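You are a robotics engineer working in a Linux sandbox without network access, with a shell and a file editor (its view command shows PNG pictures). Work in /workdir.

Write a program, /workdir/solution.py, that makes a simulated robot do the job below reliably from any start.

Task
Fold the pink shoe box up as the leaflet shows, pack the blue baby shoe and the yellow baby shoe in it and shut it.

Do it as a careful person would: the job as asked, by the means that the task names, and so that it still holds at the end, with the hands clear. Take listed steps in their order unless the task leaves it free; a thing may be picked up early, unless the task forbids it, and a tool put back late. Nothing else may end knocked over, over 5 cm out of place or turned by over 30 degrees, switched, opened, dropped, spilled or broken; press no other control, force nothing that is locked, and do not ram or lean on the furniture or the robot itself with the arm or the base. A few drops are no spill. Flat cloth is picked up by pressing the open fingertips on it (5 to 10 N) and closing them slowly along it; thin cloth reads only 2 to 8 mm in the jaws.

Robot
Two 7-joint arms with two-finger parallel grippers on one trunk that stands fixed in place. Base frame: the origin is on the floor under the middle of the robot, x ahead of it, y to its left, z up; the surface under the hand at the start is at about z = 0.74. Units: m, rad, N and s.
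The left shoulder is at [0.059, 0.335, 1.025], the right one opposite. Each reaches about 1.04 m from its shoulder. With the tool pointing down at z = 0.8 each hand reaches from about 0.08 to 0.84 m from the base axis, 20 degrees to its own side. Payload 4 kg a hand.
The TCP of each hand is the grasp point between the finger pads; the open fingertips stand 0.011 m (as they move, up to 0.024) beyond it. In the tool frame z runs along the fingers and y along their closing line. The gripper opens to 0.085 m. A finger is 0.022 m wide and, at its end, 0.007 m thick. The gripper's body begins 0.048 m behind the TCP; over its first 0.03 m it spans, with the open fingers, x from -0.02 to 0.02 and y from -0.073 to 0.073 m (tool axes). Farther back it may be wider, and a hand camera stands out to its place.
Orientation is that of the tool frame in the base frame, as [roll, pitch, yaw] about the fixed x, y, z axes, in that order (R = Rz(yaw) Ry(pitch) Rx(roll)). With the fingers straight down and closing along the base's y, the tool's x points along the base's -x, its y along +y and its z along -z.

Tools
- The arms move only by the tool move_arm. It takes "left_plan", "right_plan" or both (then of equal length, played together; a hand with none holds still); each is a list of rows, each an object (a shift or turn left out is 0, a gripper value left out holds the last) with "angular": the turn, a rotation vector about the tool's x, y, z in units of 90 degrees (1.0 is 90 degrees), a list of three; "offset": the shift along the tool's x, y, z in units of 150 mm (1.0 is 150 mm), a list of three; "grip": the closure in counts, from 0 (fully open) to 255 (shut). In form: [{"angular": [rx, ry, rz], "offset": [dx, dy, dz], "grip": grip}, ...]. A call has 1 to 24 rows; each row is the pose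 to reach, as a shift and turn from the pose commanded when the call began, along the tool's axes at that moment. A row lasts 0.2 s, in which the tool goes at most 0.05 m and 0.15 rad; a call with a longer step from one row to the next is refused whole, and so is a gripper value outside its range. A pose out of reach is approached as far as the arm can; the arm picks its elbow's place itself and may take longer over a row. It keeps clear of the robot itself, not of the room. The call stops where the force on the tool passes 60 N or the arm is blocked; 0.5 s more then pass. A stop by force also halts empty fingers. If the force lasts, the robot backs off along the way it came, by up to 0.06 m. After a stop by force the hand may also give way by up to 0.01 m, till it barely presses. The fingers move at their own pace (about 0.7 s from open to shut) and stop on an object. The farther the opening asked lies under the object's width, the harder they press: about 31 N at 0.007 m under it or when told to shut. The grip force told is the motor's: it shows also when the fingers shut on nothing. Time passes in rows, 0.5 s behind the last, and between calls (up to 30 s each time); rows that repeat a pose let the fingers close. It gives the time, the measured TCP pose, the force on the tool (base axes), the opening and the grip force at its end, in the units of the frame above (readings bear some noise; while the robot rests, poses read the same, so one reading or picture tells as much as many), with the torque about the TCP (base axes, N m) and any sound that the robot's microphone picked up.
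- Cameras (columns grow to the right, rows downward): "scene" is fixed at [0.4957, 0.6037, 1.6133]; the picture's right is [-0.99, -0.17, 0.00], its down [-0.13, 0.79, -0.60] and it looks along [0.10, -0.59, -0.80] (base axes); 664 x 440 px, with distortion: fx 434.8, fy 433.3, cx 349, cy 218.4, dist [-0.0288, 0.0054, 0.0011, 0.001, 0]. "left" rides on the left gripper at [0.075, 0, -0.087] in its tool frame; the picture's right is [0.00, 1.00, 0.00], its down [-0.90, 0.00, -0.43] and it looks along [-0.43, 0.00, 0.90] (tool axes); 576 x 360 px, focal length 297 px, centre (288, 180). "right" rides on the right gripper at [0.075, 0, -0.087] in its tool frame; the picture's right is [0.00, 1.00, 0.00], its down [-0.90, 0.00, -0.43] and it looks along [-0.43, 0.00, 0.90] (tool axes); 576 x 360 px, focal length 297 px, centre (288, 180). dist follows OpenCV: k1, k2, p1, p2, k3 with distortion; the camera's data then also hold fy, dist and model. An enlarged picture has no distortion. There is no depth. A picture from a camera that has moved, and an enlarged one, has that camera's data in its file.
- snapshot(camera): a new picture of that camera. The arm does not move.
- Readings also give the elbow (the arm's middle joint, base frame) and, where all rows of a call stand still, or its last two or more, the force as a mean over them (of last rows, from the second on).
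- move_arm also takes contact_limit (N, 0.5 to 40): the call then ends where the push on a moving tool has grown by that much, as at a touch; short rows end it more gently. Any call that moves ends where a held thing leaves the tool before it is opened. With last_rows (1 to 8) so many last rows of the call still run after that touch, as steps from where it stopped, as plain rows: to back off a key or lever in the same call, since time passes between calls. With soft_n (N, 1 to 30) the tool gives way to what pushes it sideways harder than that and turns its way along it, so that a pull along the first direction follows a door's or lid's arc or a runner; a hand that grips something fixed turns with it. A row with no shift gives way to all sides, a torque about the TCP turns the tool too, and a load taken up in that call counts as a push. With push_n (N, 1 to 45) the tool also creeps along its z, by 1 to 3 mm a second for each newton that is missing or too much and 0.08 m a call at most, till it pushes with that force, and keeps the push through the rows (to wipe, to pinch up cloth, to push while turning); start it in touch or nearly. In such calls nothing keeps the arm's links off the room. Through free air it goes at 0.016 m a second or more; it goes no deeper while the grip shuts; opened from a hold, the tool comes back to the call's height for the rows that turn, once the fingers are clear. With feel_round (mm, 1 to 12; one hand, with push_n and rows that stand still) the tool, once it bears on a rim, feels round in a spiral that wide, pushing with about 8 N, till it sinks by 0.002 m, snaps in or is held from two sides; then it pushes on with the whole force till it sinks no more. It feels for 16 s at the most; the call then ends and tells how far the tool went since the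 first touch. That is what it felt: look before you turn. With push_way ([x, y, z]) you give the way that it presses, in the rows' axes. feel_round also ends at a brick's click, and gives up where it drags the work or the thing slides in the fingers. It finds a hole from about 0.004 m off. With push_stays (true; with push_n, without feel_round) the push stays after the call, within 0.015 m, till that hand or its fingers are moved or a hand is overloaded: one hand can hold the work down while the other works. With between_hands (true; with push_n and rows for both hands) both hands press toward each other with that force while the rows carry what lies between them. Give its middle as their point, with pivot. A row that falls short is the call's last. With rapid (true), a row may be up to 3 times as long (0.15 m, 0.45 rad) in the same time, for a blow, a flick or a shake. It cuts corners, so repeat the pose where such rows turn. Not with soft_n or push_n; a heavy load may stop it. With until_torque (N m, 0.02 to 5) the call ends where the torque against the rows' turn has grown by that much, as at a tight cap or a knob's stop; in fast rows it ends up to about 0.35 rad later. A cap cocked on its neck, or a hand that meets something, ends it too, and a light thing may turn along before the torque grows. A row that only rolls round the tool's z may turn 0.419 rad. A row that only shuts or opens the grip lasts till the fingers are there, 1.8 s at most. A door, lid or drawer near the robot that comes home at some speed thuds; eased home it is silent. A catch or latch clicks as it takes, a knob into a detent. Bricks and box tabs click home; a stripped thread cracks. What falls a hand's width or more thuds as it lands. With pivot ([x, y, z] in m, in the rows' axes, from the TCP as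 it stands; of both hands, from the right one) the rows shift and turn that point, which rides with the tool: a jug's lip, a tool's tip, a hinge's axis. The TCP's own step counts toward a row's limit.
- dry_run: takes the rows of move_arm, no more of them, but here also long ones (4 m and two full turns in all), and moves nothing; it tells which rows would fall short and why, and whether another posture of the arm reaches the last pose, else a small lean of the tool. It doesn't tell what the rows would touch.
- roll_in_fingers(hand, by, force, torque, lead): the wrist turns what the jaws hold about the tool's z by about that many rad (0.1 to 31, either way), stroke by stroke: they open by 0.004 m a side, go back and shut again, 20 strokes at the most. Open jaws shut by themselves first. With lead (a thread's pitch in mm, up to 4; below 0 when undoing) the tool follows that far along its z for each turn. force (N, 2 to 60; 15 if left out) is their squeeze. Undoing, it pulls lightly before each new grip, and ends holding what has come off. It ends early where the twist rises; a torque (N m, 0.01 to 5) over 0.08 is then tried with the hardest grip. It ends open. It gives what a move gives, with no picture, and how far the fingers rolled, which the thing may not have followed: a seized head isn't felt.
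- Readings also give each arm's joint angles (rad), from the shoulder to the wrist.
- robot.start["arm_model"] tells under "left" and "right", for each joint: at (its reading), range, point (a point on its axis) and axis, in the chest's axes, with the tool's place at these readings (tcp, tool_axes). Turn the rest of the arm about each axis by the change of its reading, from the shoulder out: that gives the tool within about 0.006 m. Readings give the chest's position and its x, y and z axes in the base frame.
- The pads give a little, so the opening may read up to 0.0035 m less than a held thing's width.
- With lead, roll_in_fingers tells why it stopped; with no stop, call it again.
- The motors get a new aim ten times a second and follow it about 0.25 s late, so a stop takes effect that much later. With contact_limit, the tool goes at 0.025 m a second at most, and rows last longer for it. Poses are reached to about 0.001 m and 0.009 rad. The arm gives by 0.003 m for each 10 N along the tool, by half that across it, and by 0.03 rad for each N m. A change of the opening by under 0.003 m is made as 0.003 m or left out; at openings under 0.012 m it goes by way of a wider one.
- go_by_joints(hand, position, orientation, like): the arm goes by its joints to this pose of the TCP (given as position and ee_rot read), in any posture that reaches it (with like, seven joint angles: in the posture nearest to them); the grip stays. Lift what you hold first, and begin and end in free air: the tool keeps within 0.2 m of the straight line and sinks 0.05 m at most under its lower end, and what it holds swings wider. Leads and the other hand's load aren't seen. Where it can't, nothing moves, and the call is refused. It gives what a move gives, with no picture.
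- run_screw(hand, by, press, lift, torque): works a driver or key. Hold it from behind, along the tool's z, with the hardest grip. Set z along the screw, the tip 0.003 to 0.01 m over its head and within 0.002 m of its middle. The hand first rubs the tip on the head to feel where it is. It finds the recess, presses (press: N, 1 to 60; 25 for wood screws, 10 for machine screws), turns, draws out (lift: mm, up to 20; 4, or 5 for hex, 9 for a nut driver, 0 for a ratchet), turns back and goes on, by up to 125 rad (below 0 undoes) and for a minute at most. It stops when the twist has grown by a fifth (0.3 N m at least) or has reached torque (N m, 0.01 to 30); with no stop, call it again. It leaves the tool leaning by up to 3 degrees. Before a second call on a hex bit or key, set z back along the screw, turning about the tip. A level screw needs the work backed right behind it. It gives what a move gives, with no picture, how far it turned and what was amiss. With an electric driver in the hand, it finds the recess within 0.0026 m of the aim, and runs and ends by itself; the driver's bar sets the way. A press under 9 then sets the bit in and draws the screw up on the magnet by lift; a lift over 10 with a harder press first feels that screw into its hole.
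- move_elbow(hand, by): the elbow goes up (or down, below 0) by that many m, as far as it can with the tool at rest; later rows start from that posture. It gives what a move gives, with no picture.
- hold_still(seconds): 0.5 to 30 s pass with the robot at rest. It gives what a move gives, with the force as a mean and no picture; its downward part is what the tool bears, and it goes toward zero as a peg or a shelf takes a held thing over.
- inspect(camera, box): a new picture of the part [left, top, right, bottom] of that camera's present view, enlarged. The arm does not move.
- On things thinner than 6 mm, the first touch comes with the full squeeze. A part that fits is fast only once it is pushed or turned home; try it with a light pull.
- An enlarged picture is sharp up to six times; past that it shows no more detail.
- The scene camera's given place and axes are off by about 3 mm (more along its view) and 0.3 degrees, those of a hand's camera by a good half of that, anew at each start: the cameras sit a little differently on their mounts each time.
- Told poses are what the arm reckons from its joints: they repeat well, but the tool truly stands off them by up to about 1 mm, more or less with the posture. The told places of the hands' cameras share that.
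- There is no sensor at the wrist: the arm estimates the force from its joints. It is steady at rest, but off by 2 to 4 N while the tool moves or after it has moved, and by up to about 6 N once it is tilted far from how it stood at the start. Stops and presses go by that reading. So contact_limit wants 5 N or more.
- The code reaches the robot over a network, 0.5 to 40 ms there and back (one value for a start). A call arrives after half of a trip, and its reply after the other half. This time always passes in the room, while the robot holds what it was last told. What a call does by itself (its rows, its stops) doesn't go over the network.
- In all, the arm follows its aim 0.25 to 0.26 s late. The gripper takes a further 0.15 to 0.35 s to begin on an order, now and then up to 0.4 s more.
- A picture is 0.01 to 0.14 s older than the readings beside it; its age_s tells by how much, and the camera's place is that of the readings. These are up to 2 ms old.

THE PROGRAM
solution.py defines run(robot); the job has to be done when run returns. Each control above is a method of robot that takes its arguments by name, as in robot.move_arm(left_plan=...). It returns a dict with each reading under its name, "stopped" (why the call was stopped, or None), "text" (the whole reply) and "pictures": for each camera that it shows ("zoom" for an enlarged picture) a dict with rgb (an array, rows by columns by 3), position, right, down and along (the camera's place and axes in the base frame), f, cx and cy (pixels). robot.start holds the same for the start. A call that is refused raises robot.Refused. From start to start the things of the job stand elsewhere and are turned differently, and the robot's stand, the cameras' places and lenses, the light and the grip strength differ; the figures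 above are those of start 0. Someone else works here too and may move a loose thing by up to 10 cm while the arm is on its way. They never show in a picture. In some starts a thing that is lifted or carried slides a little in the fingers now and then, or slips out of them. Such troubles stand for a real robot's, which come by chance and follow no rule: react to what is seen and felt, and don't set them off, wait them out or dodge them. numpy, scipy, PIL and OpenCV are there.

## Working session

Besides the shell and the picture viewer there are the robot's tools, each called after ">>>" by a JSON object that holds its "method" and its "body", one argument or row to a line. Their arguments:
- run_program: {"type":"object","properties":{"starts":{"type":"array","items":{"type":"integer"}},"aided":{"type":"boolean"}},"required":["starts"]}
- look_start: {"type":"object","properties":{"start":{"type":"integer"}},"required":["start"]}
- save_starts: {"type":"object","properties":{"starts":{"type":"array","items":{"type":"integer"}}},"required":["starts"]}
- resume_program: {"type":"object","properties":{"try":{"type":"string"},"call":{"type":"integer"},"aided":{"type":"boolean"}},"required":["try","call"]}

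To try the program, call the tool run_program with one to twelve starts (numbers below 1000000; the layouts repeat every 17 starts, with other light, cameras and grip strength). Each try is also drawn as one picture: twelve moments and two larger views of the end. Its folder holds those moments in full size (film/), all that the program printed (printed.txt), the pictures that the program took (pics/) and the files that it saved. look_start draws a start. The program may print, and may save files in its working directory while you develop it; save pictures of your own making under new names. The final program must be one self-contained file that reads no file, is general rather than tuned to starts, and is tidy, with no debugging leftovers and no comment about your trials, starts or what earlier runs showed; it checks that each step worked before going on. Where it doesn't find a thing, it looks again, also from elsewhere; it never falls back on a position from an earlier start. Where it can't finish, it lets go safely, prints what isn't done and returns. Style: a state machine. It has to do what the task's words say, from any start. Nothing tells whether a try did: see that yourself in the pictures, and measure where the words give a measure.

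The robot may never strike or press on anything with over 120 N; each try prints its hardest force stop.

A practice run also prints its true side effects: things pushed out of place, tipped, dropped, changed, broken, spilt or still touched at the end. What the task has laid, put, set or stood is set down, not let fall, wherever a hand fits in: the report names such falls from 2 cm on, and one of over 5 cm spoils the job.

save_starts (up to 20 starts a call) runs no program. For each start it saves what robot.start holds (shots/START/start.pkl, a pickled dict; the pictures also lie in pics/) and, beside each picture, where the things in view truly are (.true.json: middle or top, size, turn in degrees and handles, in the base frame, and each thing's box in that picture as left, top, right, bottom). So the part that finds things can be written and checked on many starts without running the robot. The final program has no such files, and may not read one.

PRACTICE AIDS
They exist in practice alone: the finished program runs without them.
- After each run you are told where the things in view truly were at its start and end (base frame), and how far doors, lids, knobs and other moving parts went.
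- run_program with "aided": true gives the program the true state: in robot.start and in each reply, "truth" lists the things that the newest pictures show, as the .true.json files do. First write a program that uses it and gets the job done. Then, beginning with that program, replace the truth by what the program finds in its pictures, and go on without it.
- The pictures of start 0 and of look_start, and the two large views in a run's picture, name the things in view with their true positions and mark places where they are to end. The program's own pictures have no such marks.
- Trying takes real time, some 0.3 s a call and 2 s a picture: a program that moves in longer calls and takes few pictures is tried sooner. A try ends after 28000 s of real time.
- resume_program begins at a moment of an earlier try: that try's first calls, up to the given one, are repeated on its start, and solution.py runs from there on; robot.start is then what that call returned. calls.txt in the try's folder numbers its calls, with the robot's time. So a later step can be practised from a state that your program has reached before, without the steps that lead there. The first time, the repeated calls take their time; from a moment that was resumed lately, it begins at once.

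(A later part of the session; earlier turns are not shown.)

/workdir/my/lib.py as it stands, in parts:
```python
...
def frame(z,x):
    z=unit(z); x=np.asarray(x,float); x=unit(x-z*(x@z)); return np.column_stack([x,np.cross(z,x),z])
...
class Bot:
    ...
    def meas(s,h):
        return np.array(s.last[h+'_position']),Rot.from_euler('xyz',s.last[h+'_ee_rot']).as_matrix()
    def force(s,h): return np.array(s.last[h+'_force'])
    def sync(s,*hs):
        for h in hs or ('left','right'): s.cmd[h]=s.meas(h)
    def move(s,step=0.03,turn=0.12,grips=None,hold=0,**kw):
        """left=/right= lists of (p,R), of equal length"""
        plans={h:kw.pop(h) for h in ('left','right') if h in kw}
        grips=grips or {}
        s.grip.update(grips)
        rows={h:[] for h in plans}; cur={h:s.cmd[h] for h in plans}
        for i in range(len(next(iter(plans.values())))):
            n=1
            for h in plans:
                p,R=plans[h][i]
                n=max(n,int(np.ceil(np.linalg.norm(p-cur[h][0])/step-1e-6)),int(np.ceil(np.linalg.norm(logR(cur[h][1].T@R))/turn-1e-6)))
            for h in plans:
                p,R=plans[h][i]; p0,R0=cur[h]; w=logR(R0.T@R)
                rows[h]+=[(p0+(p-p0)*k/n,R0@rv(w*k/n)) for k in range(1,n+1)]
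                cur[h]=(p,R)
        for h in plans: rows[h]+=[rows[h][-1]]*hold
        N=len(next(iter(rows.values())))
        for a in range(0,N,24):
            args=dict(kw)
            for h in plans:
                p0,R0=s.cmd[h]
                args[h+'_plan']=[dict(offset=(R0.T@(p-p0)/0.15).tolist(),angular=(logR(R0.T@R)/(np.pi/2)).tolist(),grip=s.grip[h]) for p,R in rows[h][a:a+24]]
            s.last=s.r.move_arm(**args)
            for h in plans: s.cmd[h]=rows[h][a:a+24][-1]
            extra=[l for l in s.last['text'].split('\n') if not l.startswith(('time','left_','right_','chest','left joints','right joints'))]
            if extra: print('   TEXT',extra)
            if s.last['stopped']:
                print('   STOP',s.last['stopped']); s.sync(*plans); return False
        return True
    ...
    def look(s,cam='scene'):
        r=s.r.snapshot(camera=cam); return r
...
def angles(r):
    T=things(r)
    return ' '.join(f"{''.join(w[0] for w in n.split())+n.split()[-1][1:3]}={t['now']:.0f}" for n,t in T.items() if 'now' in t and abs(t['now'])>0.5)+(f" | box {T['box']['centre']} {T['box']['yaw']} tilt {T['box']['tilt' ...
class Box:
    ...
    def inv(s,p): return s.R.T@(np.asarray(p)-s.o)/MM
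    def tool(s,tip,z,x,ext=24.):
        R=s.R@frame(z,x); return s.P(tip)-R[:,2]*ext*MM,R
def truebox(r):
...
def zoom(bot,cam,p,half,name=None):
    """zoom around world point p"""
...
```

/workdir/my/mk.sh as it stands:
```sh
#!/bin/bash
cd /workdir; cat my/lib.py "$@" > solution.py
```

```bash
cd /workdir; cat > my/tile.py <<'E'
import sys
from PIL import Image, ImageDraw
out=sys.argv[1]; cols=int(sys.argv[2]); fs=sys.argv[3:]
ims=[Image.open(f).convert('RGB') for f in fs]
w=max(i.width for i in ims); h=max(i.height for i in ims)
W=Image.new('RGB',(w*cols,h*((len(ims)+cols-1)//cols)))
for k,im in enumerate(ims):
    ImageDraw.Draw(im).text((3,3),fs[k].split('/')[-1],fill=(255,255,0))
    W.paste(im,((k%cols)*w,(k//cols)*h))
W.save(out)
E
python3 my/tile.py my/t.png 2 runs/003_start15/pics/{019,028}_left.png
```

```text
(no output)
```

View /workdir/my/t.png

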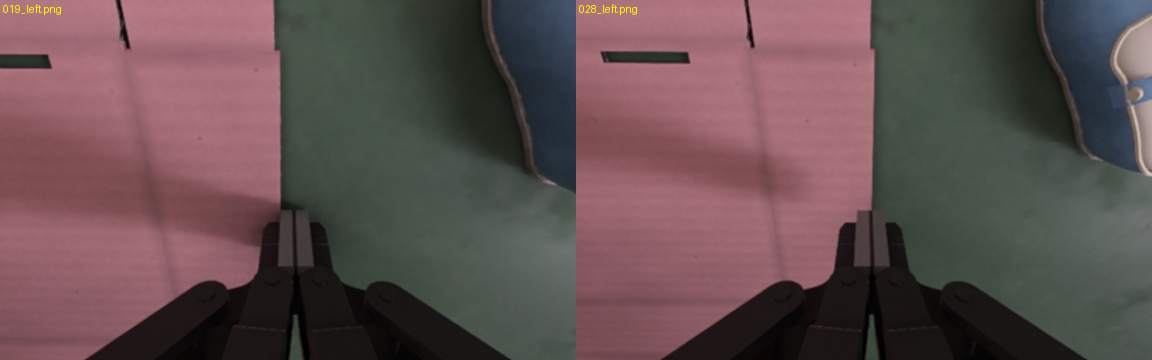

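```bash
cd /workdir; cat >> my/lib.py <<'E'
def mkrep(b,B):
    def rep(h,tag=''):
        p,R=b.meas(h); print(tag,h[0],'tip',B.inv(p+R[:,2]*0.024),'cmd',B.inv(b.cmd[h][0]+b.cmd[h][1][:,2]*0.024),'F',B.R.T@b.force(h),'w',round(b.last[h+'_grip_width']*1000,1),'n',b.r._n)
    return rep
E
cat > my/e1.py <<'E'
def run(robot):
    b=Bot(robot)
    B=truebox(robot.start); rep=mkrep(b,B)
    dn=[0,0,-1]
    zr=[0,0.35,-1]
    b.move(left=[B.tool([0,170,100],dn,[-1,0,0])],right=[B.tool([0,-50,100],zr,[-1,0,0])],grips=dict(left=255,right=255))
    b.sync()
    b.move(left=[B.tool([0,170,10],dn,[-1,0,0])],right=[B.tool([0,-50,15],zr,[-1,0,0])])
    b.move(left=[B.tool([0,165,1],dn,[-1,0,0])],right=[B.tool([0,-50,-1],zr,[-1,0,0])],step=0.005,hold=2)
    rep('left');rep('right')
    for v in (157,155,154,153,152,151):
        b.move(left=[B.tool([0,v,1],dn,[-1,0,0])],hold=2); rep('left',v)
    print(angles(b.look('left')))
    for th in (5,10,20,30,45,60):
        t=np.radians(th)
        b.move(left=[B.tool([0,96.5+53*np.cos(t)+1.5,0.7+53*np.sin(t)],dn,[-1,0,0])],step=0.002,hold=2); rep('left',th)
        print(angles(b.look('left')))
E
my/mk.sh my/e1.py
```

```text
(no output)
```

>>> {"method": "run_program", "body": {
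  "starts": [15],
  "aided": true
}}

```text
start 15: the program ran to its end; ended at 24 s after 22 calls; force stops 0; side effects: shoe box is still touched; picture: runs/004_start15/film.png
truly, at the start (base frame, m): pink shoe box middle [0.441, 0.015, 0.741], turned -98.0 degrees; blue baby shoe middle [0.403, 0.27, 0.755], turned -162.0 degrees; pink shoe box inside top [0.442, 0.015, 0.743], turned -98.0 degrees; yellow baby shoe middle [0.401, -0.229, 0.755], turned 150.0 degrees; pink shoe box left back ear middle [0.557, 0.123, 0.741], turned to 0.0 degrees (shut 90.0, open 0.0); pink shoe box left side middle [0.458, 0.137, 0.741], turned to 0.0 degrees (shut 90.0, open 0.0); pink shoe box right back ear middle [0.522, -0.121, 0.741], turned to 0.0 degrees (shut 90.0, open 0.0); pink shoe box right side middle [0.423, -0.107, 0.741], turned to 0.0 degrees (shut 90.0, open 0.0); pink shoe box left lid wing middle [0.654, 0.098, 0.741], turned to 0.0 degrees (shut 90.0, open 0.0); pink shoe box left front ear middle [0.359, 0.151, 0.741], turned to -0.0 degrees (shut 90.0, open 0.0); pink shoe box right lid wing middle [0.622, -0.124, 0.741], turned to 0.0 degrees (shut 90.0, open 0.0); duster middle [0.564, 0.555, 0.759], its own corners [[0.633, 0.6, 0.741], [0.612, 0.526, 0.758], [0.474, 0.504, 0.741], [0.477, 0.587, 0.751]], 24% lying open; pink shoe box right front ear middle [0.324, -0.092, 0.741], turned to -0.0 degrees (shut 90.0, open 0.0); pink shoe box back wall middle [0.54, 0.001, 0.741], turned to -0.0 degrees (shut 90.0, open 0.0); pink shoe box lid middle [0.635, -0.013, 0.741], turned to 0.0 degrees (shut 90.0, open 0.0); pink shoe box front wall middle [0.341, 0.03, 0.741], turned to -0.0 degrees (shut 90.0, open 0.0)
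truly, at the end (base frame, m): pink shoe box middle [0.441, 0.015, 0.741], turned -98.0 degrees; blue baby shoe middle [0.403, 0.27, 0.755], turned -162.0 degrees; pink shoe box inside top [0.442, 0.015, 0.743], turned -98.0 degrees; yellow baby shoe middle [0.401, -0.229, 0.755], turned 150.0 degrees; pink shoe box left side middle [0.458, 0.137, 0.741], turned to 0.0 degrees (shut 90.0, open 0.0); pink shoe box right side middle [0.423, -0.107, 0.741], turned to 0.0 degrees (shut 90.0, open 0.0); pink shoe box back wall middle [0.54, 0.001, 0.741], turned to 0.0 degrees (shut 90.0, open 0.0); pink shoe box front wall middle [0.341, 0.03, 0.741], turned to 0.0 degrees (shut 90.0, open 0.0); pink shoe box right back ear middle [0.522, -0.121, 0.741], turned to 0.0 degrees (shut 90.0, open 0.0); pink shoe box left front ear middle [0.359, 0.151, 0.742], turned to 0.0 degrees (shut 90.0, open 0.0); pink shoe box left back ear middle [0.557, 0.123, 0.742], turned to 0.0 degrees (shut 90.0, open 0.0); pink shoe box right front ear middle [0.324, -0.092, 0.742], turned to 0.0 degrees (shut 90.0, open 0.0); pink shoe box wall top middle [0.311, 0.034, 0.742], turned to -0.0 degrees (shut 90.0, open 0.0); pink shoe box inner wall middle [0.282, 0.038, 0.742], turned to -0.0 degrees (shut 90.0, open 0.0); pink shoe box lid middle [0.635, -0.013, 0.742], turned to -0.0 degrees (shut 90.0, open 0.0); pink shoe box right lid wing middle [0.622, -0.124, 0.741], turned to 0.0 degrees (shut 90.0, open 0.0)
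truly, parts that move: pink shoe box left back ear turns from 90 (shut) to 0 (open) degrees: 0 at the start, 0 to 0 on the way, 0 at the end; pink shoe box left side turns from 90 (shut) to 0 (open) degrees: 0 at the start, 0 to 0 on the way, 0 at the end; pink shoe box right back ear turns from 90 (shut) to 0 (open) degrees: 0 at the start, 0 to 0 on the way, 0 at the end; pink shoe box right side turns from 90 (shut) to 0 (open) degrees: 0 at the start, 0 to 0 on the way, 0 at the end; pink shoe box left lid wing turns from 90 (shut) to 0 (open) degrees: 0 at the start, 0 to 0 on the way, -0 at the end; pink shoe box left front ear turns from 90 (shut) to 0 (open) degrees: -0 at the start, -0 to -0 on the way, 0 at the end; pink shoe box right lid wing turns from 90 (shut) to 0 (open) degrees: 0 at the start, 0 to 0 on the way, 0 at the end; pink shoe box right front ear turns from 90 (shut) to 0 (open) degrees: -0 at the start, -0 to -0 on the way, 0 at the end
 l tip [ -0.8 165.3   1. ] cmd [  0. 165.   1.] F [-0.8  1.1 -0.9] w 0.0 n 4
 r tip [  0.7 -49.    3. ] cmd [ -0. -50.  -1.] F [-0.7 -0.2 10.1] w 0.0 n 4
157 l tip [ -0.1 157.    1.2] cmd [ -0. 157.   1.] F [-1.5 -0.9 -3.2] w 0.0 n 5
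155 l tip [ -0.  155.6   1.2] cmd [ -0. 155.   1.] F [-1.  -0.8 -3.1] w 0.0 n 6
154 l tip [ -0.2 154.8   1.7] cmd [ -0. 154.   1.] F [-0.3 -0.8 -2.3] w 0.0 n 7
153 l tip [ -0.1 154.3   2. ] cmd [  0. 153.   1.] F [-0.5  0.4 -0.1] w 0.0 n 8
152 l tip [ -0.3 152.8   2.6] cmd [ -0. 152.   1.] F [0.4 2.3 1.6] w 0.0 n 9
151 l tip [  0.2 152.3   2.5] cmd [  0. 151.   1.] F [-0.1  2.5  2.6] w 0.0 n 10
 | box [0.441, 0.015, 0.741] -98.0 tilt 0
5 l tip [  0.1 151.    5.3] cmd [ -0.  150.8   5.3] F [ 1.  -1.2 -1.8] w 0.0 n 12
 | box [0.441, 0.015, 0.741] -98.0 tilt 0
10 l tip [ -0.3 150.9  10.1] cmd [ -0.  150.2   9.9] F [ 0.4 -0.6 -3.2] w 0.0 n 14
 | box [0.441, 0.015, 0.741] -98.0 tilt 0
20 l tip [ -0.1 148.3  18.9] cmd [ -0.  147.8  18.8] F [-0.5 -0.4 -3.5] w 0.0 n 16
 | box [0.441, 0.015, 0.741] -98.0 tilt 0
30 l tip [ -0.3 144.1  27. ] cmd [ -0.  143.9  27.2] F [ 0.9 -0.9 -2.9] w 0.0 n 18
 | box [0.441, 0.015, 0.741] -98.0 tilt 0
45 l tip [  0.1 136.2  37.8] cmd [  0.  135.5  38.2] F [-1.2 -0.6 -1.8] w 0.0 n 20
 | box [0.441, 0.015, 0.741] -98.0 tilt 0
60 l tip [  0.3 125.   46.5] cmd [ -0.  124.5  46.6] F [-0.7  0.4 -2.7] w 0.0 n 22
 | box [0.441, 0.015, 0.741] -98.0 tilt 0
```

```bash
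cd /workdir; cat > my/e2.py <<'E'
def run(robot):
    b=Bot(robot)
    W=Box([0,0],0)
    # photos: right hand hangs, left camera looks at it
    def shot(name,p,half):
        r=b.look('left'); b.pics={'left':r['pictures']['left']}
        Image.fromarray(r['pictures']['left']['rgb']).save(name+'_w.png')
        z=zoom(b,'left',p,half,name); print(name,{k:v for k,v in z['pictures']['zoom'].items() if k!='rgb'},b.meas('right'))
    P=np.array([0.5,-0.12,0.95])
    Rl=frame([0,-np.cos(0.45),np.sin(0.45)*-1],[0,0,1])
    Rl=frame([0,-0.9,-0.43],[0,0,-1])
    b.move(left=[(np.array([0.5,0.12,0.96]),frame([0,-0.8,-0.6],[-1,0,0]))],right=[(P,frame([0,0,-1],[0,-1,0]))],grips=dict(left=0,right=150))
    shot('a',P,0.05)
    b.move(right=[(P,frame([0,0,-1],[-1,0,0]))],grips=dict(right=255))
    shot('b',P,0.05)
    b.move(left=[(np.array([0.5,0.25,1.0]),frame([0,0,-1],[-1,0,0]))])
    def touch(z,x,tag):
        b.move(right=[W.tool([560,-260,25],z,x)]); b.sync()
        b.move(right=[W.tool([560,-260,-8],z,x)],step=0.002,contact_limit=6)
        b.move(right=[b.cmd['right']],hold=2)
        p,R=b.meas('right'); print(tag,'tipz %.2f'%W.inv(p+R[:,2]*0.024)[2],'F',b.force('right'),'ang',np.degrees(np.arccos(-R[2,2])))
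        b.move(right=[W.tool([560,-260,25],z,x)])
    for a in (0,10,20,30,40,50,60):
        t=np.radians(a); touch([0,np.sin(t),-np.cos(t)],[-1,0,0],f'y{a}')
    for a in (10,20,30,40,50):
        t=np.radians(a); touch([-np.sin(t),0,-np.cos(t)],[-1,0,0],f'x{a}')
E
sed -i "s/^            if extra: print('   TEXT',extra)/            if extra and getattr(s,'verbose',0): print('   TEXT',extra)/" my/lib.py
my/mk.sh my/e2.py
```

```text
(no output)
```

>>> {"method": "run_program", "body": {
  "starts": [15]
}}

```text
start 15: the program ran to its end; ended at 88 s after 56 calls; force stops 0; side effects: none; picture: runs/005_start15/film.png
truly, at the start (base frame, m): pink shoe box middle [0.441, 0.015, 0.741], turned -98.0 degrees; blue baby shoe middle [0.403, 0.27, 0.755], turned -162.0 degrees; pink shoe box inside top [0.442, 0.015, 0.743], turned -98.0 degrees; yellow baby shoe middle [0.401, -0.229, 0.755], turned 150.0 degrees; pink shoe box left back ear middle [0.557, 0.123, 0.741], turned to 0.0 degrees (shut 90.0, open 0.0); pink shoe box left side middle [0.458, 0.137, 0.741], turned to 0.0 degrees (shut 90.0, open 0.0); pink shoe box right back ear middle [0.522, -0.121, 0.741], turned to 0.0 degrees (shut 90.0, open 0.0); pink shoe box right side middle [0.423, -0.107, 0.741], turned to 0.0 degrees (shut 90.0, open 0.0); pink shoe box left lid wing middle [0.654, 0.098, 0.741], turned to 0.0 degrees (shut 90.0, open 0.0); pink shoe box left front ear middle [0.359, 0.151, 0.741], turned to -0.0 degrees (shut 90.0, open 0.0); pink shoe box right lid wing middle [0.622, -0.124, 0.741], turned to 0.0 degrees (shut 90.0, open 0.0); duster middle [0.564, 0.555, 0.759], its own corners [[0.633, 0.6, 0.741], [0.612, 0.526, 0.758], [0.474, 0.504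, 0.741], [0.477, 0.587, 0.751]], 24% lying open; pink shoe box right front ear middle [0.324, -0.092, 0.741], turned to -0.0 degrees (shut 90.0, open 0.0); pink shoe box back wall middle [0.54, 0.001, 0.741], turned to -0.0 degrees (shut 90.0, open 0.0); pink shoe box lid middle [0.635, -0.013, 0.741], turned to 0.0 degrees (shut 90.0, open 0.0); pink shoe box front wall middle [0.341, 0.03, 0.741], turned to -0.0 degrees (shut 90.0, open 0.0)
truly, at the end (base frame, m): pink shoe box middle [0.441, 0.015, 0.741], turned -98.0 degrees; pink shoe box inside top [0.442, 0.015, 0.743], turned -98.0 degrees; yellow baby shoe middle [0.401, -0.229, 0.755], turned 150.0 degrees; pink shoe box right lid wing middle [0.622, -0.124, 0.741], turned to 0.0 degrees (shut 90.0, open 0.0); pink shoe box right back ear middle [0.522, -0.121, 0.741], turned to 0.0 degrees (shut 90.0, open 0.0); pink shoe box right side middle [0.423, -0.107, 0.741], turned to 0.0 degrees (shut 90.0, open 0.0); pink shoe box lid middle [0.635, -0.013, 0.741], turned to 0.0 degrees (shut 90.0, open 0.0); pink shoe box back wall middle [0.54, 0.001, 0.741], turned to -0.0 degrees (shut 90.0, open 0.0); pink shoe box lid flap middle [0.725, -0.026, 0.741], turned to 0.0 degrees (shut 90.0, open 0.0); pink shoe box left side middle [0.458, 0.137, 0.741], turned to 0.0 degrees (shut 90.0, open 0.0); pink shoe box left back ear middle [0.557, 0.123, 0.741], turned to 0.0 degrees (shut 90.0, open 0.0); pink shoe box right front ear middle [0.324, -0.092, 0.741], turned to -0.0 degrees (shut 90.0, open 0.0); pink shoe box left lid wing middle [0.654, 0.098, 0.741], turned to 0.0 degrees (shut 90.0, open 0.0); pink shoe box front wall middle [0.341, 0.03, 0.741], turned to -0.0 degrees (shut 90.0, open 0.0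); duster middle [0.564, 0.555, 0.759], its own corners [[0.633, 0.6, 0.741], [0.612, 0.526, 0.758], [0.474, 0.504, 0.741], [0.477, 0.587, 0.751]], 24% lying open; pink shoe box wall top middle [0.311, 0.034, 0.741], turned to -0.0 degrees (shut 90.0, open 0.0)
truly, parts that move: pink shoe box left back ear turns from 90 (shut) to 0 (open) degrees: 0 at the start, 0 to 0 on the way, 0 at the end; pink shoe box left side turns from 90 (shut) to 0 (open) degrees: 0 at the start, 0 to 0 on the way, 0 at the end; pink shoe box right back ear turns from 90 (shut) to 0 (open) degrees: 0 at the start, 0 to 0 on the way, 0 at the end; pink shoe box right side turns from 90 (shut) to 0 (open) degrees: 0 at the start, 0 to 0 on the way, 0 at the end; pink shoe box left lid wing turns from 90 (shut) to 0 (open) degrees: 0 at the start, 0 to 0 on the way, 0 at the end; pink shoe box left front ear turns from 90 (shut) to 0 (open) degrees: -0 at the start, -0 to -0 on the way, -0 at the end; pink shoe box right lid wing turns from 90 (shut) to 0 (open) degrees: 0 at the start, 0 to 0 on the way, 0 at the end; pink shoe box right front ear turns from 90 (shut) to 0 (open) degrees: -0 at the start, -0 to -0 on the way, -0 at the end
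: the force on the tool changed by as much as was asked; the commanded pose now lies on the row's line, as far along as the tool got
y0 tipz 0.00 F [ 1.  -1.3  4.1] ang 0.2681731460082224
   STOP stopped in row 14 (right hand): the force on the tool changed by as much as was asked; the commanded pose now lies on the row's line, as far along as the tool got
y10 tipz 0.76 F [ 0.3 -1.4  1.9] ang 10.004071817708427
   STOP stopped in row 15 (right hand): the force on the tool changed by as much as was asked; the commanded pose now lies on the row's line, as far along as the tool got
y20 tipz 1.54 F [-0.5 -0.2  2.9] ang 19.97320311933733
   STOP stopped in row 15 (right hand): the force on the tool changed by as much as was asked; the commanded pose now lies on the row's line, as far along as the tool got
y30 tipz 2.24 F [ 0.1 -0.1  1.4] ang 30.114438360743716
   STOP stopped in row 14 (right hand): the force on the tool changed by as much as was asked; the commanded pose now lies on the row's line, as far along as the tool got
y40 tipz 3.04 F [-0.1 -0.6  0.3] ang 40.08384258923598
   STOP stopped in row 13 (right hand): the force on the tool changed by as much as was asked; the commanded pose now lies on the row's line, as far along as the tool got
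y50 tipz 4.51 F [0.1 0.5 1.2] ang 50.110563621592206
   STOP stopped in row 10 (right hand): the force on the tool changed by as much as was asked; the commanded pose now lies on the row's line, as far along as the tool got
y60 tipz 10.00 F [ 1.  -0.3  2. ] ang 59.73622566691966
   STOP stopped in row 14 (right hand): the force on the tool changed by as much as was asked; the commanded pose now lies on the row's line, as far along as the tool got
x10 tipz 1.86 F [1.1 0.5 2.7] ang 9.914285622032509
   STOP stopped in row 14 (right hand): the force on the tool changed by as much as was asked; the commanded pose now lies on the row's line, as far along as the tool got
x20 tipz 3.46 F [ 1.  -0.7  2.1] ang 20.11246877920368
   STOP stopped in row 13 (right hand): the force on the tool changed by as much as was asked; the commanded pose now lies on the row's line, as far along as the tool got
x30 tipz 5.26 F [ 0.3 -0.1  2.9] ang 29.736527182170846
   STOP stopped in row 13 (right hand): the force on the tool changed by as much as was asked; the commanded pose now lies on the row's line, as far along as the tool got
x40 tipz 6.66 F [2.  0.3 2.1] ang 40.16434707087396
x50 tipz 21.36 F [ 1.6 -0.3  1.2] ang 40.90961329773308
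```

```bash
cd /workdir; python3 my/tile.py my/t.png 2 runs/005_start15/{a_w,b_w,a,b}.png; head -3 runs/005_start15/printed.txt
```

```text
a {'position': array([0.4, 0.2, 1. ]), 'right': array([ 0. ,  0.6, -0.8]), 'down': array([0.9, 0.3, 0.3]), 'along': array([ 0.4, -0.7, -0.6]), 'f': 1669.8, 'cx': 1188.0, 'cy': 517.5, 'age_s': 0.037} (array([ 0.5, -0.1,  1. ]), array([[-0.2, -1. , -0. ],
       [-1. ,  0.2, -0. ],
       [ 0. ,  0. , -1. ]]))
```

View /workdir/my/t.png

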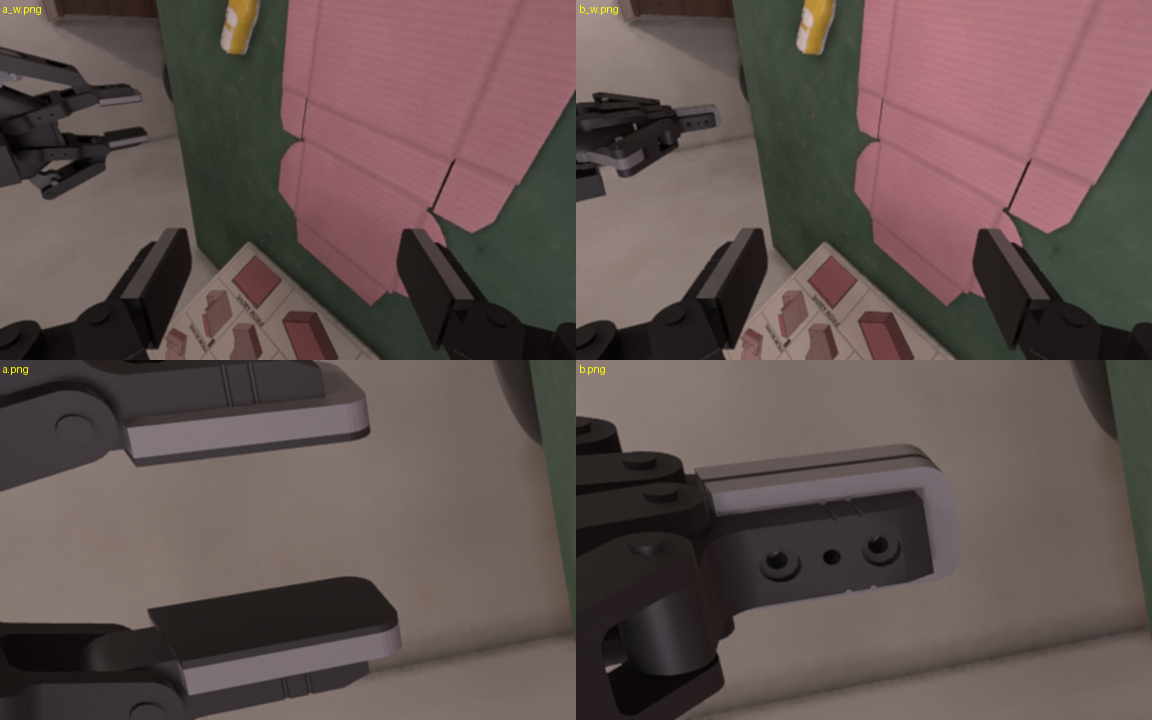

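```bash
cd /workdir
cat > my/e1.py <<'E'
def run(robot):
    b=Bot(robot)
    B=truebox(robot.start); rep=mkrep(b,B)
    dn=[0,0,-1]; X=[0,1,0]
    zr=[0,0.35,-1]
    X=[0,-1,0]
    b.move(left=[B.tool([0,170,100],dn,X)],right=[B.tool([0,-60,100],zr,[-1,0,0])],grips=dict(left=255,right=255))
    b.sync()
    b.move(left=[B.tool([0,170,10],dn,X)],right=[B.tool([0,-60,15],zr,[-1,0,0])])
    b.move(left=[B.tool([0,168,0.5],dn,X)],right=[B.tool([0,-60,-1],zr,[-1,0,0])],step=0.005,hold=2)
    rep('left');rep('right')
    for v in (162,160,159,158,157):
        b.move(left=[B.tool([0,v,0.5],dn,X)],hold=2); rep('left',v)
    def ang(): 
        print(angles(b.look('left')))
    for th in (5,10,20,30,45,60):
        t=np.radians(th)
        b.move(left=[B.tool([0,96.5+53*np.cos(t)+7.5+1.5*np.sin(t),0.5+50*np.sin(t)],dn,X)],step=0.002,hold=2); rep('left',th)
        ang()
E
my/mk.sh my/e1.py
```

```text
(no output)
```

>>> {"method": "run_program", "body": {
  "starts": [15],
  "aided": true
}}

```text
start 15: the program ran to its end; ended at 24 s after 20 calls; force stops 0; side effects: shoe box is still touched; picture: runs/006_start15/film.png
truly, at the start (base frame, m): pink shoe box middle [0.441, 0.015, 0.741], turned -98.0 degrees; blue baby shoe middle [0.403, 0.27, 0.755], turned -162.0 degrees; pink shoe box inside top [0.442, 0.015, 0.743], turned -98.0 degrees; yellow baby shoe middle [0.401, -0.229, 0.755], turned 150.0 degrees; pink shoe box left back ear middle [0.557, 0.123, 0.741], turned to 0.0 degrees (shut 90.0, open 0.0); pink shoe box left side middle [0.458, 0.137, 0.741], turned to 0.0 degrees (shut 90.0, open 0.0); pink shoe box right back ear middle [0.522, -0.121, 0.741], turned to 0.0 degrees (shut 90.0, open 0.0); pink shoe box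 right side middle [0.423, -0.107, 0.741], turned to 0.0 degrees (shut 90.0, open 0.0); pink shoe box left lid wing middle [0.654, 0.098, 0.741], turned to 0.0 degrees (shut 90.0, open 0.0); pink shoe box left front ear middle [0.359, 0.151, 0.741], turned to -0.0 degrees (shut 90.0, open 0.0); pink shoe box right lid wing middle [0.622, -0.124, 0.741], turned to 0.0 degrees (shut 90.0, open 0.0); duster middle [0.564, 0.555, 0.759], its own corners [[0.633, 0.6, 0.741], [0.612, 0.526, 0.758], [0.474, 0.504, 0.741], [0.477, 0.587, 0.751]], 24% lying open; pink shoe box right front ear middle [0.324, -0.092, 0.741], turned to -0.0 degrees (shut 90.0, open 0.0); pink shoe box back wall middle [0.54, 0.001, 0.741], turned to -0.0 degrees (shut 90.0, open 0.0); pink shoe box lid middle [0.635, -0.013, 0.741], turned to 0.0 degrees (shut 90.0, open 0.0); pink shoe box front wall middle [0.341, 0.03, 0.741], turned to -0.0 degrees (shut 90.0, open 0.0)
truly, at the end (base frame, m): pink shoe box middle [0.441, 0.014, 0.741], turned -98.0 degrees; blue baby shoe middle [0.403, 0.27, 0.755], turned -162.0 degrees; pink shoe box inside top [0.442, 0.014, 0.743], turned -98.0 degrees; yellow baby shoe middle [0.401, -0.229, 0.755], turned 150.0 degrees; pink shoe box right side middle [0.423, -0.108, 0.742], turned to 1.4 degrees (shut 90.0, open 0.0); pink shoe box left side middle [0.458, 0.136, 0.743], turned to 2.6 degrees (shut 90.0, open 0.0); pink shoe box right back ear middle [0.522, -0.122, 0.742], turned to 0.0 degrees (shut 90.0, open 0.0); pink shoe box right front ear middle [0.324, -0.093, 0.742], turned to 0.0 degrees (shut 90.0, open 0.0); pink shoe box left front ear middle [0.359, 0.15, 0.743], turned to -0.0 degrees (shut 90.0, open 0.0); pink shoe box left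 back ear middle [0.557, 0.122, 0.743], turned to 0.0 degrees (shut 90.0, open 0.0); pink shoe box back wall middle [0.541, 0.0, 0.741], turned to 0.1 degrees (shut 90.0, open 0.0); pink shoe box front wall middle [0.341, 0.029, 0.742], turned to 0.0 degrees (shut 90.0, open 0.0); pink shoe box wall top middle [0.311, 0.033, 0.742], turned to -0.0 degrees (shut 90.0, open 0.0); pink shoe box inner wall middle [0.282, 0.037, 0.742], turned to -0.0 degrees (shut 90.0, open 0.0); pink shoe box right lid wing middle [0.622, -0.125, 0.742], turned to 0.3 degrees (shut 90.0, open 0.0); pink shoe box lid middle [0.635, -0.013, 0.742], turned to -0.1 degrees (shut 90.0, open 0.0)
truly, parts that move: pink shoe box left back ear turns from 90 (shut) to 0 (open) degrees: 0 at the start, 0 to 0 on the way, 0 at the end; pink shoe box left side turns from 90 (shut) to 0 (open) degrees: 0 at the start, 0 to 11.3 on the way, 2.6 at the end; pink shoe box right back ear turns from 90 (shut) to 0 (open) degrees: 0 at the start, 0 to 0 on the way, 0 at the end; pink shoe box right side turns from 90 (shut) to 0 (open) degrees: 0 at the start, 0 to 1.4 on the way, 1.4 at the end; pink shoe box left lid wing turns from 90 (shut) to 0 (open) degrees: 0 at the start, 0 to 0 on the way, -0 at the end; pink shoe box left front ear turns from 90 (shut) to 0 (open) degrees: -0 at the start, -0 to -0 on the way, -0 at the end; pink shoe box right lid wing turns from 90 (shut) to 0 (open) degrees: 0 at the start, 0 to 0.3 on the way, 0.3 at the end; pink shoe box right front ear turns from 90 (shut) to 0 (open) degrees: -0 at the start, -0 to -0 on the way, 0 at the end
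 l tip [ -0.  167.6   0.6] cmd [ -0.  168.    0.5] F [-0.2 -0.8  0.7] w 0.0 n 4
 r tip [  0.2 -59.5   2.9] cmd [ -0. -60.  -1.] F [-1.1 -1.8 10.4] w 0.0 n 4
162 l tip [ -0.4 161.7   0.5] cmd [  0.  162.    0.5] F [-0.8 -2.4 -1.7] w 0.0 n 5
160 l tip [ -0.5 160.4   0.8] cmd [ -0.  160.    0.5] F [ 0.4 -0.2 -0.9] w 0.0 n 6
159 l tip [ -0.5 160.4   0.8] cmd [  0.  159.    0.5] F [ 0.5  0.4 -0.8] w 0.0 n 7
158 l tip [ -0.5 160.4   0.9] cmd [  0.  158.    0.5] F [ 1.1  2.4 -1. ] w 0.0 n 8
157 l tip [ -0.5 160.3   0.7] cmd [ -0.  157.    0.5] F [-0.2  4.3  0.6] w 0.0 n 9
5 l tip [ -0.8 160.    4.2] cmd [  0.  156.9   4.9] F [ 0.1  5.  -4.4] w 0.0 n 10
lsid=4 | box [0.441, 0.015, 0.741] -98.0 tilt 0
10 l tip [ -0.5 159.2   8.2] cmd [ -0.  156.5   9.2] F [-0.1  4.7 -4.5] w 0.0 n 12
lsid=8 | box [0.441, 0.015, 0.741] -98.0 tilt 0
20 l tip [ -0.8 158.5  15.7] cmd [  0.  154.3  17.6] F [-0.2  5.2 -4.4] w 0.0 n 14
lsid=11 rsid=1 | box [0.441, 0.015, 0.743] -98.0 tilt 1
30 l tip [ -0.5 149.8  25.2] cmd [  0.  150.6  25.5] F [ 1.  -2.  -2.3] w 0.0 n 16
lsid=3 rsid=1 | box [0.441, 0.014, 0.741] -98.0 tilt 0
45 l tip [ -0.  142.2  35.4] cmd [ -0.  142.5  35.9] F [-1.4  0.5 -2.7] w 0.0 n 18
lsid=3 rsid=1 | box [0.441, 0.014, 0.741] -98.0 tilt 0
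60 l tip [ -0.7 131.7  43.3] cmd [ -0.  131.8  43.8] F [ 0.8 -1.3 -2.3] w 0.0 n 20
rsid=1 lsid=3 | box [0.441, 0.014, 0.741] -98.0 tilt 0
```

```bash
cd /workdir; cat > my/e1.py <<'E'
def run(robot):
    b=Bot(robot)
    B=truebox(robot.start); rep=mkrep(b,B)
    dn=[0,0,-1]
    zr=[0,0.6,-1]
    X=[0,-1,0]
    b.move(left=[B.tool([0,170,100],dn,X)],right=[B.tool([0,-20,100],zr,[-1,0,0])],grips=dict(left=255,right=255))
    b.sync()
    b.move(left=[B.tool([0,170,10],dn,X)],right=[B.tool([0,-20,15],zr,[-1,0,0])])
    b.move(left=[B.tool([0,168,0.3],dn,X)],right=[B.tool([0,-20,-2],zr,[-1,0,0])],step=0.005,hold=2)
    rep('left');rep('right')
    for v in (156,):
        b.move(left=[B.tool([0,v,0.3],dn,X)],step=0.003,hold=2); rep('left',v)
    def ang(): 
        print(angles(b.look('left')))
    def arc(th,d=4):
        t=np.radians(th); r=53.2-d
        return B.tool([0,96.5+r*np.cos(t)+10.6+1.5*np.sin(t),0.3+r*np.sin(t)],dn,X)
    for th in (10,20,30,45,60):
        b.move(left=[arc(th-5),arc(th)],step=0.002,hold=2); rep('left',th)
        ang()
    p,R=b.cmd['left']
    b.move(left=[(p+B.R@[0,0.03,0],R)],step=0.004); ang()
    robot.hold_still(seconds=10); ang()
    b.move(left=[B.tool([0,170,25],dn,X)],step=0.01)
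    for v in (125,115,109,100,90):
        b.move(left=[B.tool([0,v,25],dn,X)],step=0.004,hold=2); rep('left',v); ang()
        b.move(left=[B.tool([0,v+25,25],dn,X)],step=0.004,hold=2); rep('left','back'); ang()
    robot.hold_still(seconds=30); ang()
E
my/mk.sh my/e1.py
```

```text
(no output)
```

>>> {"method": "run_program", "body": {
  "starts": [15],
  "aided": true
}}

```text
start 15: the program ran to its end; ended at 90 s after 41 calls; force stops 0; side effects: shoe box is still touched; picture: runs/007_start15/film.png
truly, at the start (base frame, m): pink shoe box middle [0.441, 0.015, 0.741], turned -98.0 degrees; blue baby shoe middle [0.403, 0.27, 0.755], turned -162.0 degrees; pink shoe box inside top [0.442, 0.015, 0.743], turned -98.0 degrees; yellow baby shoe middle [0.401, -0.229, 0.755], turned 150.0 degrees; pink shoe box left back ear middle [0.557, 0.123, 0.741], turned to 0.0 degrees (shut 90.0, open 0.0); pink shoe box left side middle [0.458, 0.137, 0.741], turned to 0.0 degrees (shut 90.0, open 0.0); pink shoe box right back ear middle [0.522, -0.121, 0.741], turned to 0.0 degrees (shut 90.0, open 0.0); pink shoe box right side middle [0.423, -0.107, 0.741], turned to 0.0 degrees (shut 90.0, open 0.0); pink shoe box left lid wing middle [0.654, 0.098, 0.741], turned to 0.0 degrees (shut 90.0, open 0.0); pink shoe box left front ear middle [0.359, 0.151, 0.741], turned to -0.0 degrees (shut 90.0, open 0.0); pink shoe box right lid wing middle [0.622, -0.124, 0.741], turned to 0.0 degrees (shut 90.0, open 0.0); duster middle [0.564, 0.555, 0.759], its own corners [[0.633, 0.6, 0.741], [0.612, 0.526, 0.758], [0.474, 0.504, 0.741], [0.477, 0.587, 0.751]], 24% lying open; pink shoe box right front ear middle [0.324, -0.092, 0.741],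 turned to -0.0 degrees (shut 90.0, open 0.0); pink shoe box back wall middle [0.54, 0.001, 0.741], turned to -0.0 degrees (shut 90.0, open 0.0); pink shoe box lid middle [0.635, -0.013, 0.741], turned to 0.0 degrees (shut 90.0, open 0.0); pink shoe box front wall middle [0.341, 0.03, 0.741], turned to -0.0 degrees (shut 90.0, open 0.0)
truly, at the end (base frame, m): pink shoe box middle [0.441, 0.016, 0.741], turned -98.0 degrees; blue baby shoe middle [0.403, 0.27, 0.755], turned -162.0 degrees; pink shoe box inside top [0.442, 0.016, 0.743], turned -98.0 degrees; yellow baby shoe middle [0.401, -0.229, 0.755], turned 150.0 degrees; pink shoe box left side middle [0.459, 0.138, 0.741], turned to 0.0 degrees (shut 90.0, open 0.0); pink shoe box right side middle [0.423, -0.106, 0.742], turned to 0.0 degrees (shut 90.0, open 0.0); pink shoe box back wall middle [0.541, 0.001, 0.741], turned to 0.0 degrees (shut 90.0, open 0.0); pink shoe box front wall middle [0.341, 0.03, 0.741], turned to 0.0 degrees (shut 90.0, open 0.0); pink shoe box left front ear middle [0.36, 0.152, 0.742], turned to -0.0 degrees (shut 90.0, open 0.0); pink shoe box left back ear middle [0.558, 0.123, 0.742], turned to 0.0 degrees (shut 90.0, open 0.0); pink shoe box right back ear middle [0.522, -0.12, 0.742], turned to 0.0 degrees (shut 90.0, open 0.0); pink shoe box wall top middle [0.312, 0.035, 0.742], turned to -0.0 degrees (shut 90.0, open 0.0); pink shoe box right front ear middle [0.324, -0.092, 0.742], turned to -0.0 degrees (shut 90.0, open 0.0); pink shoe box inner wall middle [0.282, 0.039, 0.742], turned to -0.0 degrees (shut 90.0, open 0.0); pink shoe box lid middle [0.635, -0.012, 0.742], turned to -0.0 degrees (shut 90.0, open 0.0); pink shoe box left lid wing middle [0.654,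 0.098, 0.742], turned to -0.0 degrees (shut 90.0, open 0.0)
truly, parts that move: pink shoe box left back ear turns from 90 (shut) to 0 (open) degrees: 0 at the start, 0 to 0 on the way, 0 at the end; pink shoe box left side turns from 90 (shut) to 0 (open) degrees: 0 at the start, 0 to 7.9 on the way, 0 at the end; pink shoe box right back ear turns from 90 (shut) to 0 (open) degrees: 0 at the start, 0 to 0 on the way, 0 at the end; pink shoe box right side turns from 90 (shut) to 0 (open) degrees: 0 at the start, 0 to 0 on the way, 0 at the end; pink shoe box left lid wing turns from 90 (shut) to 0 (open) degrees: 0 at the start, 0 to 0 on the way, -0 at the end; pink shoe box left front ear turns from 90 (shut) to 0 (open) degrees: -0 at the start, -0 to -0 on the way, -0 at the end; pink shoe box right lid wing turns from 90 (shut) to 0 (open) degrees: 0 at the start, 0 to 0 on the way, 0 at the end; pink shoe box right front ear turns from 90 (shut) to 0 (open) degrees: -0 at the start, -0 to -0 on the way, -0 at the end
 l tip [  0.  167.8   1.1] cmd [ -0.  168.    0.3] F [ 0.4 -0.5 -0.1] w 0.0 n 4
 r tip [  0.9 -19.9   3.5] cmd [ -0. -20.  -2.] F [-0.5 -3.1 13.7] w 0.0 n 4
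156 l tip [ -0.5 160.4   0.2] cmd [  0.  156.    0.3] F [-0.   3.6 -1.1] w 0.0 n 5
10 l tip [ -0.6 159.8   7.8] cmd [  0.  155.8   8.8] F [-0.3  5.6 -3.7] w 0.0 n 6
lsid=8 | box [0.441, 0.015, 0.741] -98.0 tilt 0
20 l tip [ -0.4 154.1  17.6] cmd [  0.  153.8  17.1] F [-0.6 -1.5 -1. ] w 0.0 n 8
 | box [0.441, 0.015, 0.741] -98.0 tilt 0
30 l tip [ -0.1 150.6  25.4] cmd [  0.  150.5  24.9] F [-0.5  1.6 -3.3] w 0.0 n 10
 | box [0.441, 0.015, 0.741] -98.0 tilt 0
45 l tip [ -0.1 142.7  35.6] cmd [  0.  143.   35.1] F [-1.7 -0.9 -2.5] w 0.0 n 12
 | box [0.441, 0.015, 0.741] -98.0 tilt 0
60 l tip [ -0.3 132.7  43.1] cmd [  0.  133.   42.9] F [ 0.6 -1.8 -2.1] w 0.0 n 14
 | box [0.441, 0.015, 0.741] -98.0 tilt 0
 | box [0.441, 0.015, 0.741] -98.0 tilt 0
 | box [0.441, 0.016, 0.741] -98.0 tilt 0
125 l tip [ -0.4 124.8  25.2] cmd [ -0. 125.  25.] F [ 0.2 -1.7 -1.5] w 0.0 n 21
 | box [0.441, 0.016, 0.741] -98.0 tilt 0
back l tip [  0.1 149.9  25.8] cmd [  0. 150.  25.] F [ 0.  -2.3 -1.2] w 0.0 n 23
 | box [0.441, 0.016, 0.741] -98.0 tilt 0
115 l tip [ -0.5 115.   25.3] cmd [  0. 115.  25.] F [ 0.7 -1.2 -0.9] w 0.0 n 25
 | box [0.441, 0.016, 0.741] -98.0 tilt 0
back l tip [ -0.2 139.9  25.5] cmd [  0. 140.  25.] F [ 0.2 -2.9 -0.5] w 0.0 n 27
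 | box [0.441, 0.016, 0.741] -98.0 tilt 0
109 l tip [  0.  108.9  24.8] cmd [ -0. 109.  25.] F [ 1.3 -0.3  1.1] w 0.0 n 29
 | box [0.441, 0.016, 0.741] -98.0 tilt 0
back l tip [ -0.5 133.6  25.7] cmd [  0. 134.  25.] F [ 1.4 -0.6 -3.6] w 0.0 n 31
 | box [0.441, 0.016, 0.741] -98.0 tilt 0
100 l tip [ -0.  100.3  25.7] cmd [ -0. 100.  25.] F [-0.7  1.  -2.9] w 0.0 n 33
 | box [0.441, 0.016, 0.741] -98.0 tilt 0
back l tip [ -0.1 124.6  25.6] cmd [ -0. 125.  25.] F [-1.  -1.7  0. ] w 0.0 n 35
 | box [0.441, 0.016, 0.741] -98.0 tilt 0
90 l tip [-0.2 89.9 25.5] cmd [-0. 90. 25.] F [ 0.1 -0.6 -2.2] w 0.0 n 37
 | box [0.441, 0.016, 0.741] -98.0 tilt 0
back l tip [ -0.4 114.3  25.6] cmd [  0. 115.  25.] F [ 0.8  0.1 -1.2] w 0.0 n 39
 | box [0.441, 0.016, 0.741] -98.0 tilt 0
 | box [0.441, 0.016, 0.741] -98.0 tilt 0
```

```bash
cd /workdir; sed -i 's/for v in (156,):/for v in (153,150):/; s/def arc(th,d=4)/def arc(th,d=10)/; s/B.tool(\[0,-20,-2\]/B.tool([0,-20,-6]/; s/B.tool(\[0,168,0.3\]/B.tool([0,168,0]/; s/B.tool(\[0,v,0.3\]/B.tool([0,v,0]/' my/e1.py; sed -i 's/0.3+r\*np.sin(t)/r*np.sin(t)+2*min(1,th\/10)/' my/e1.py
my/mk.sh my/e1.py
```

```text
(no output)
```

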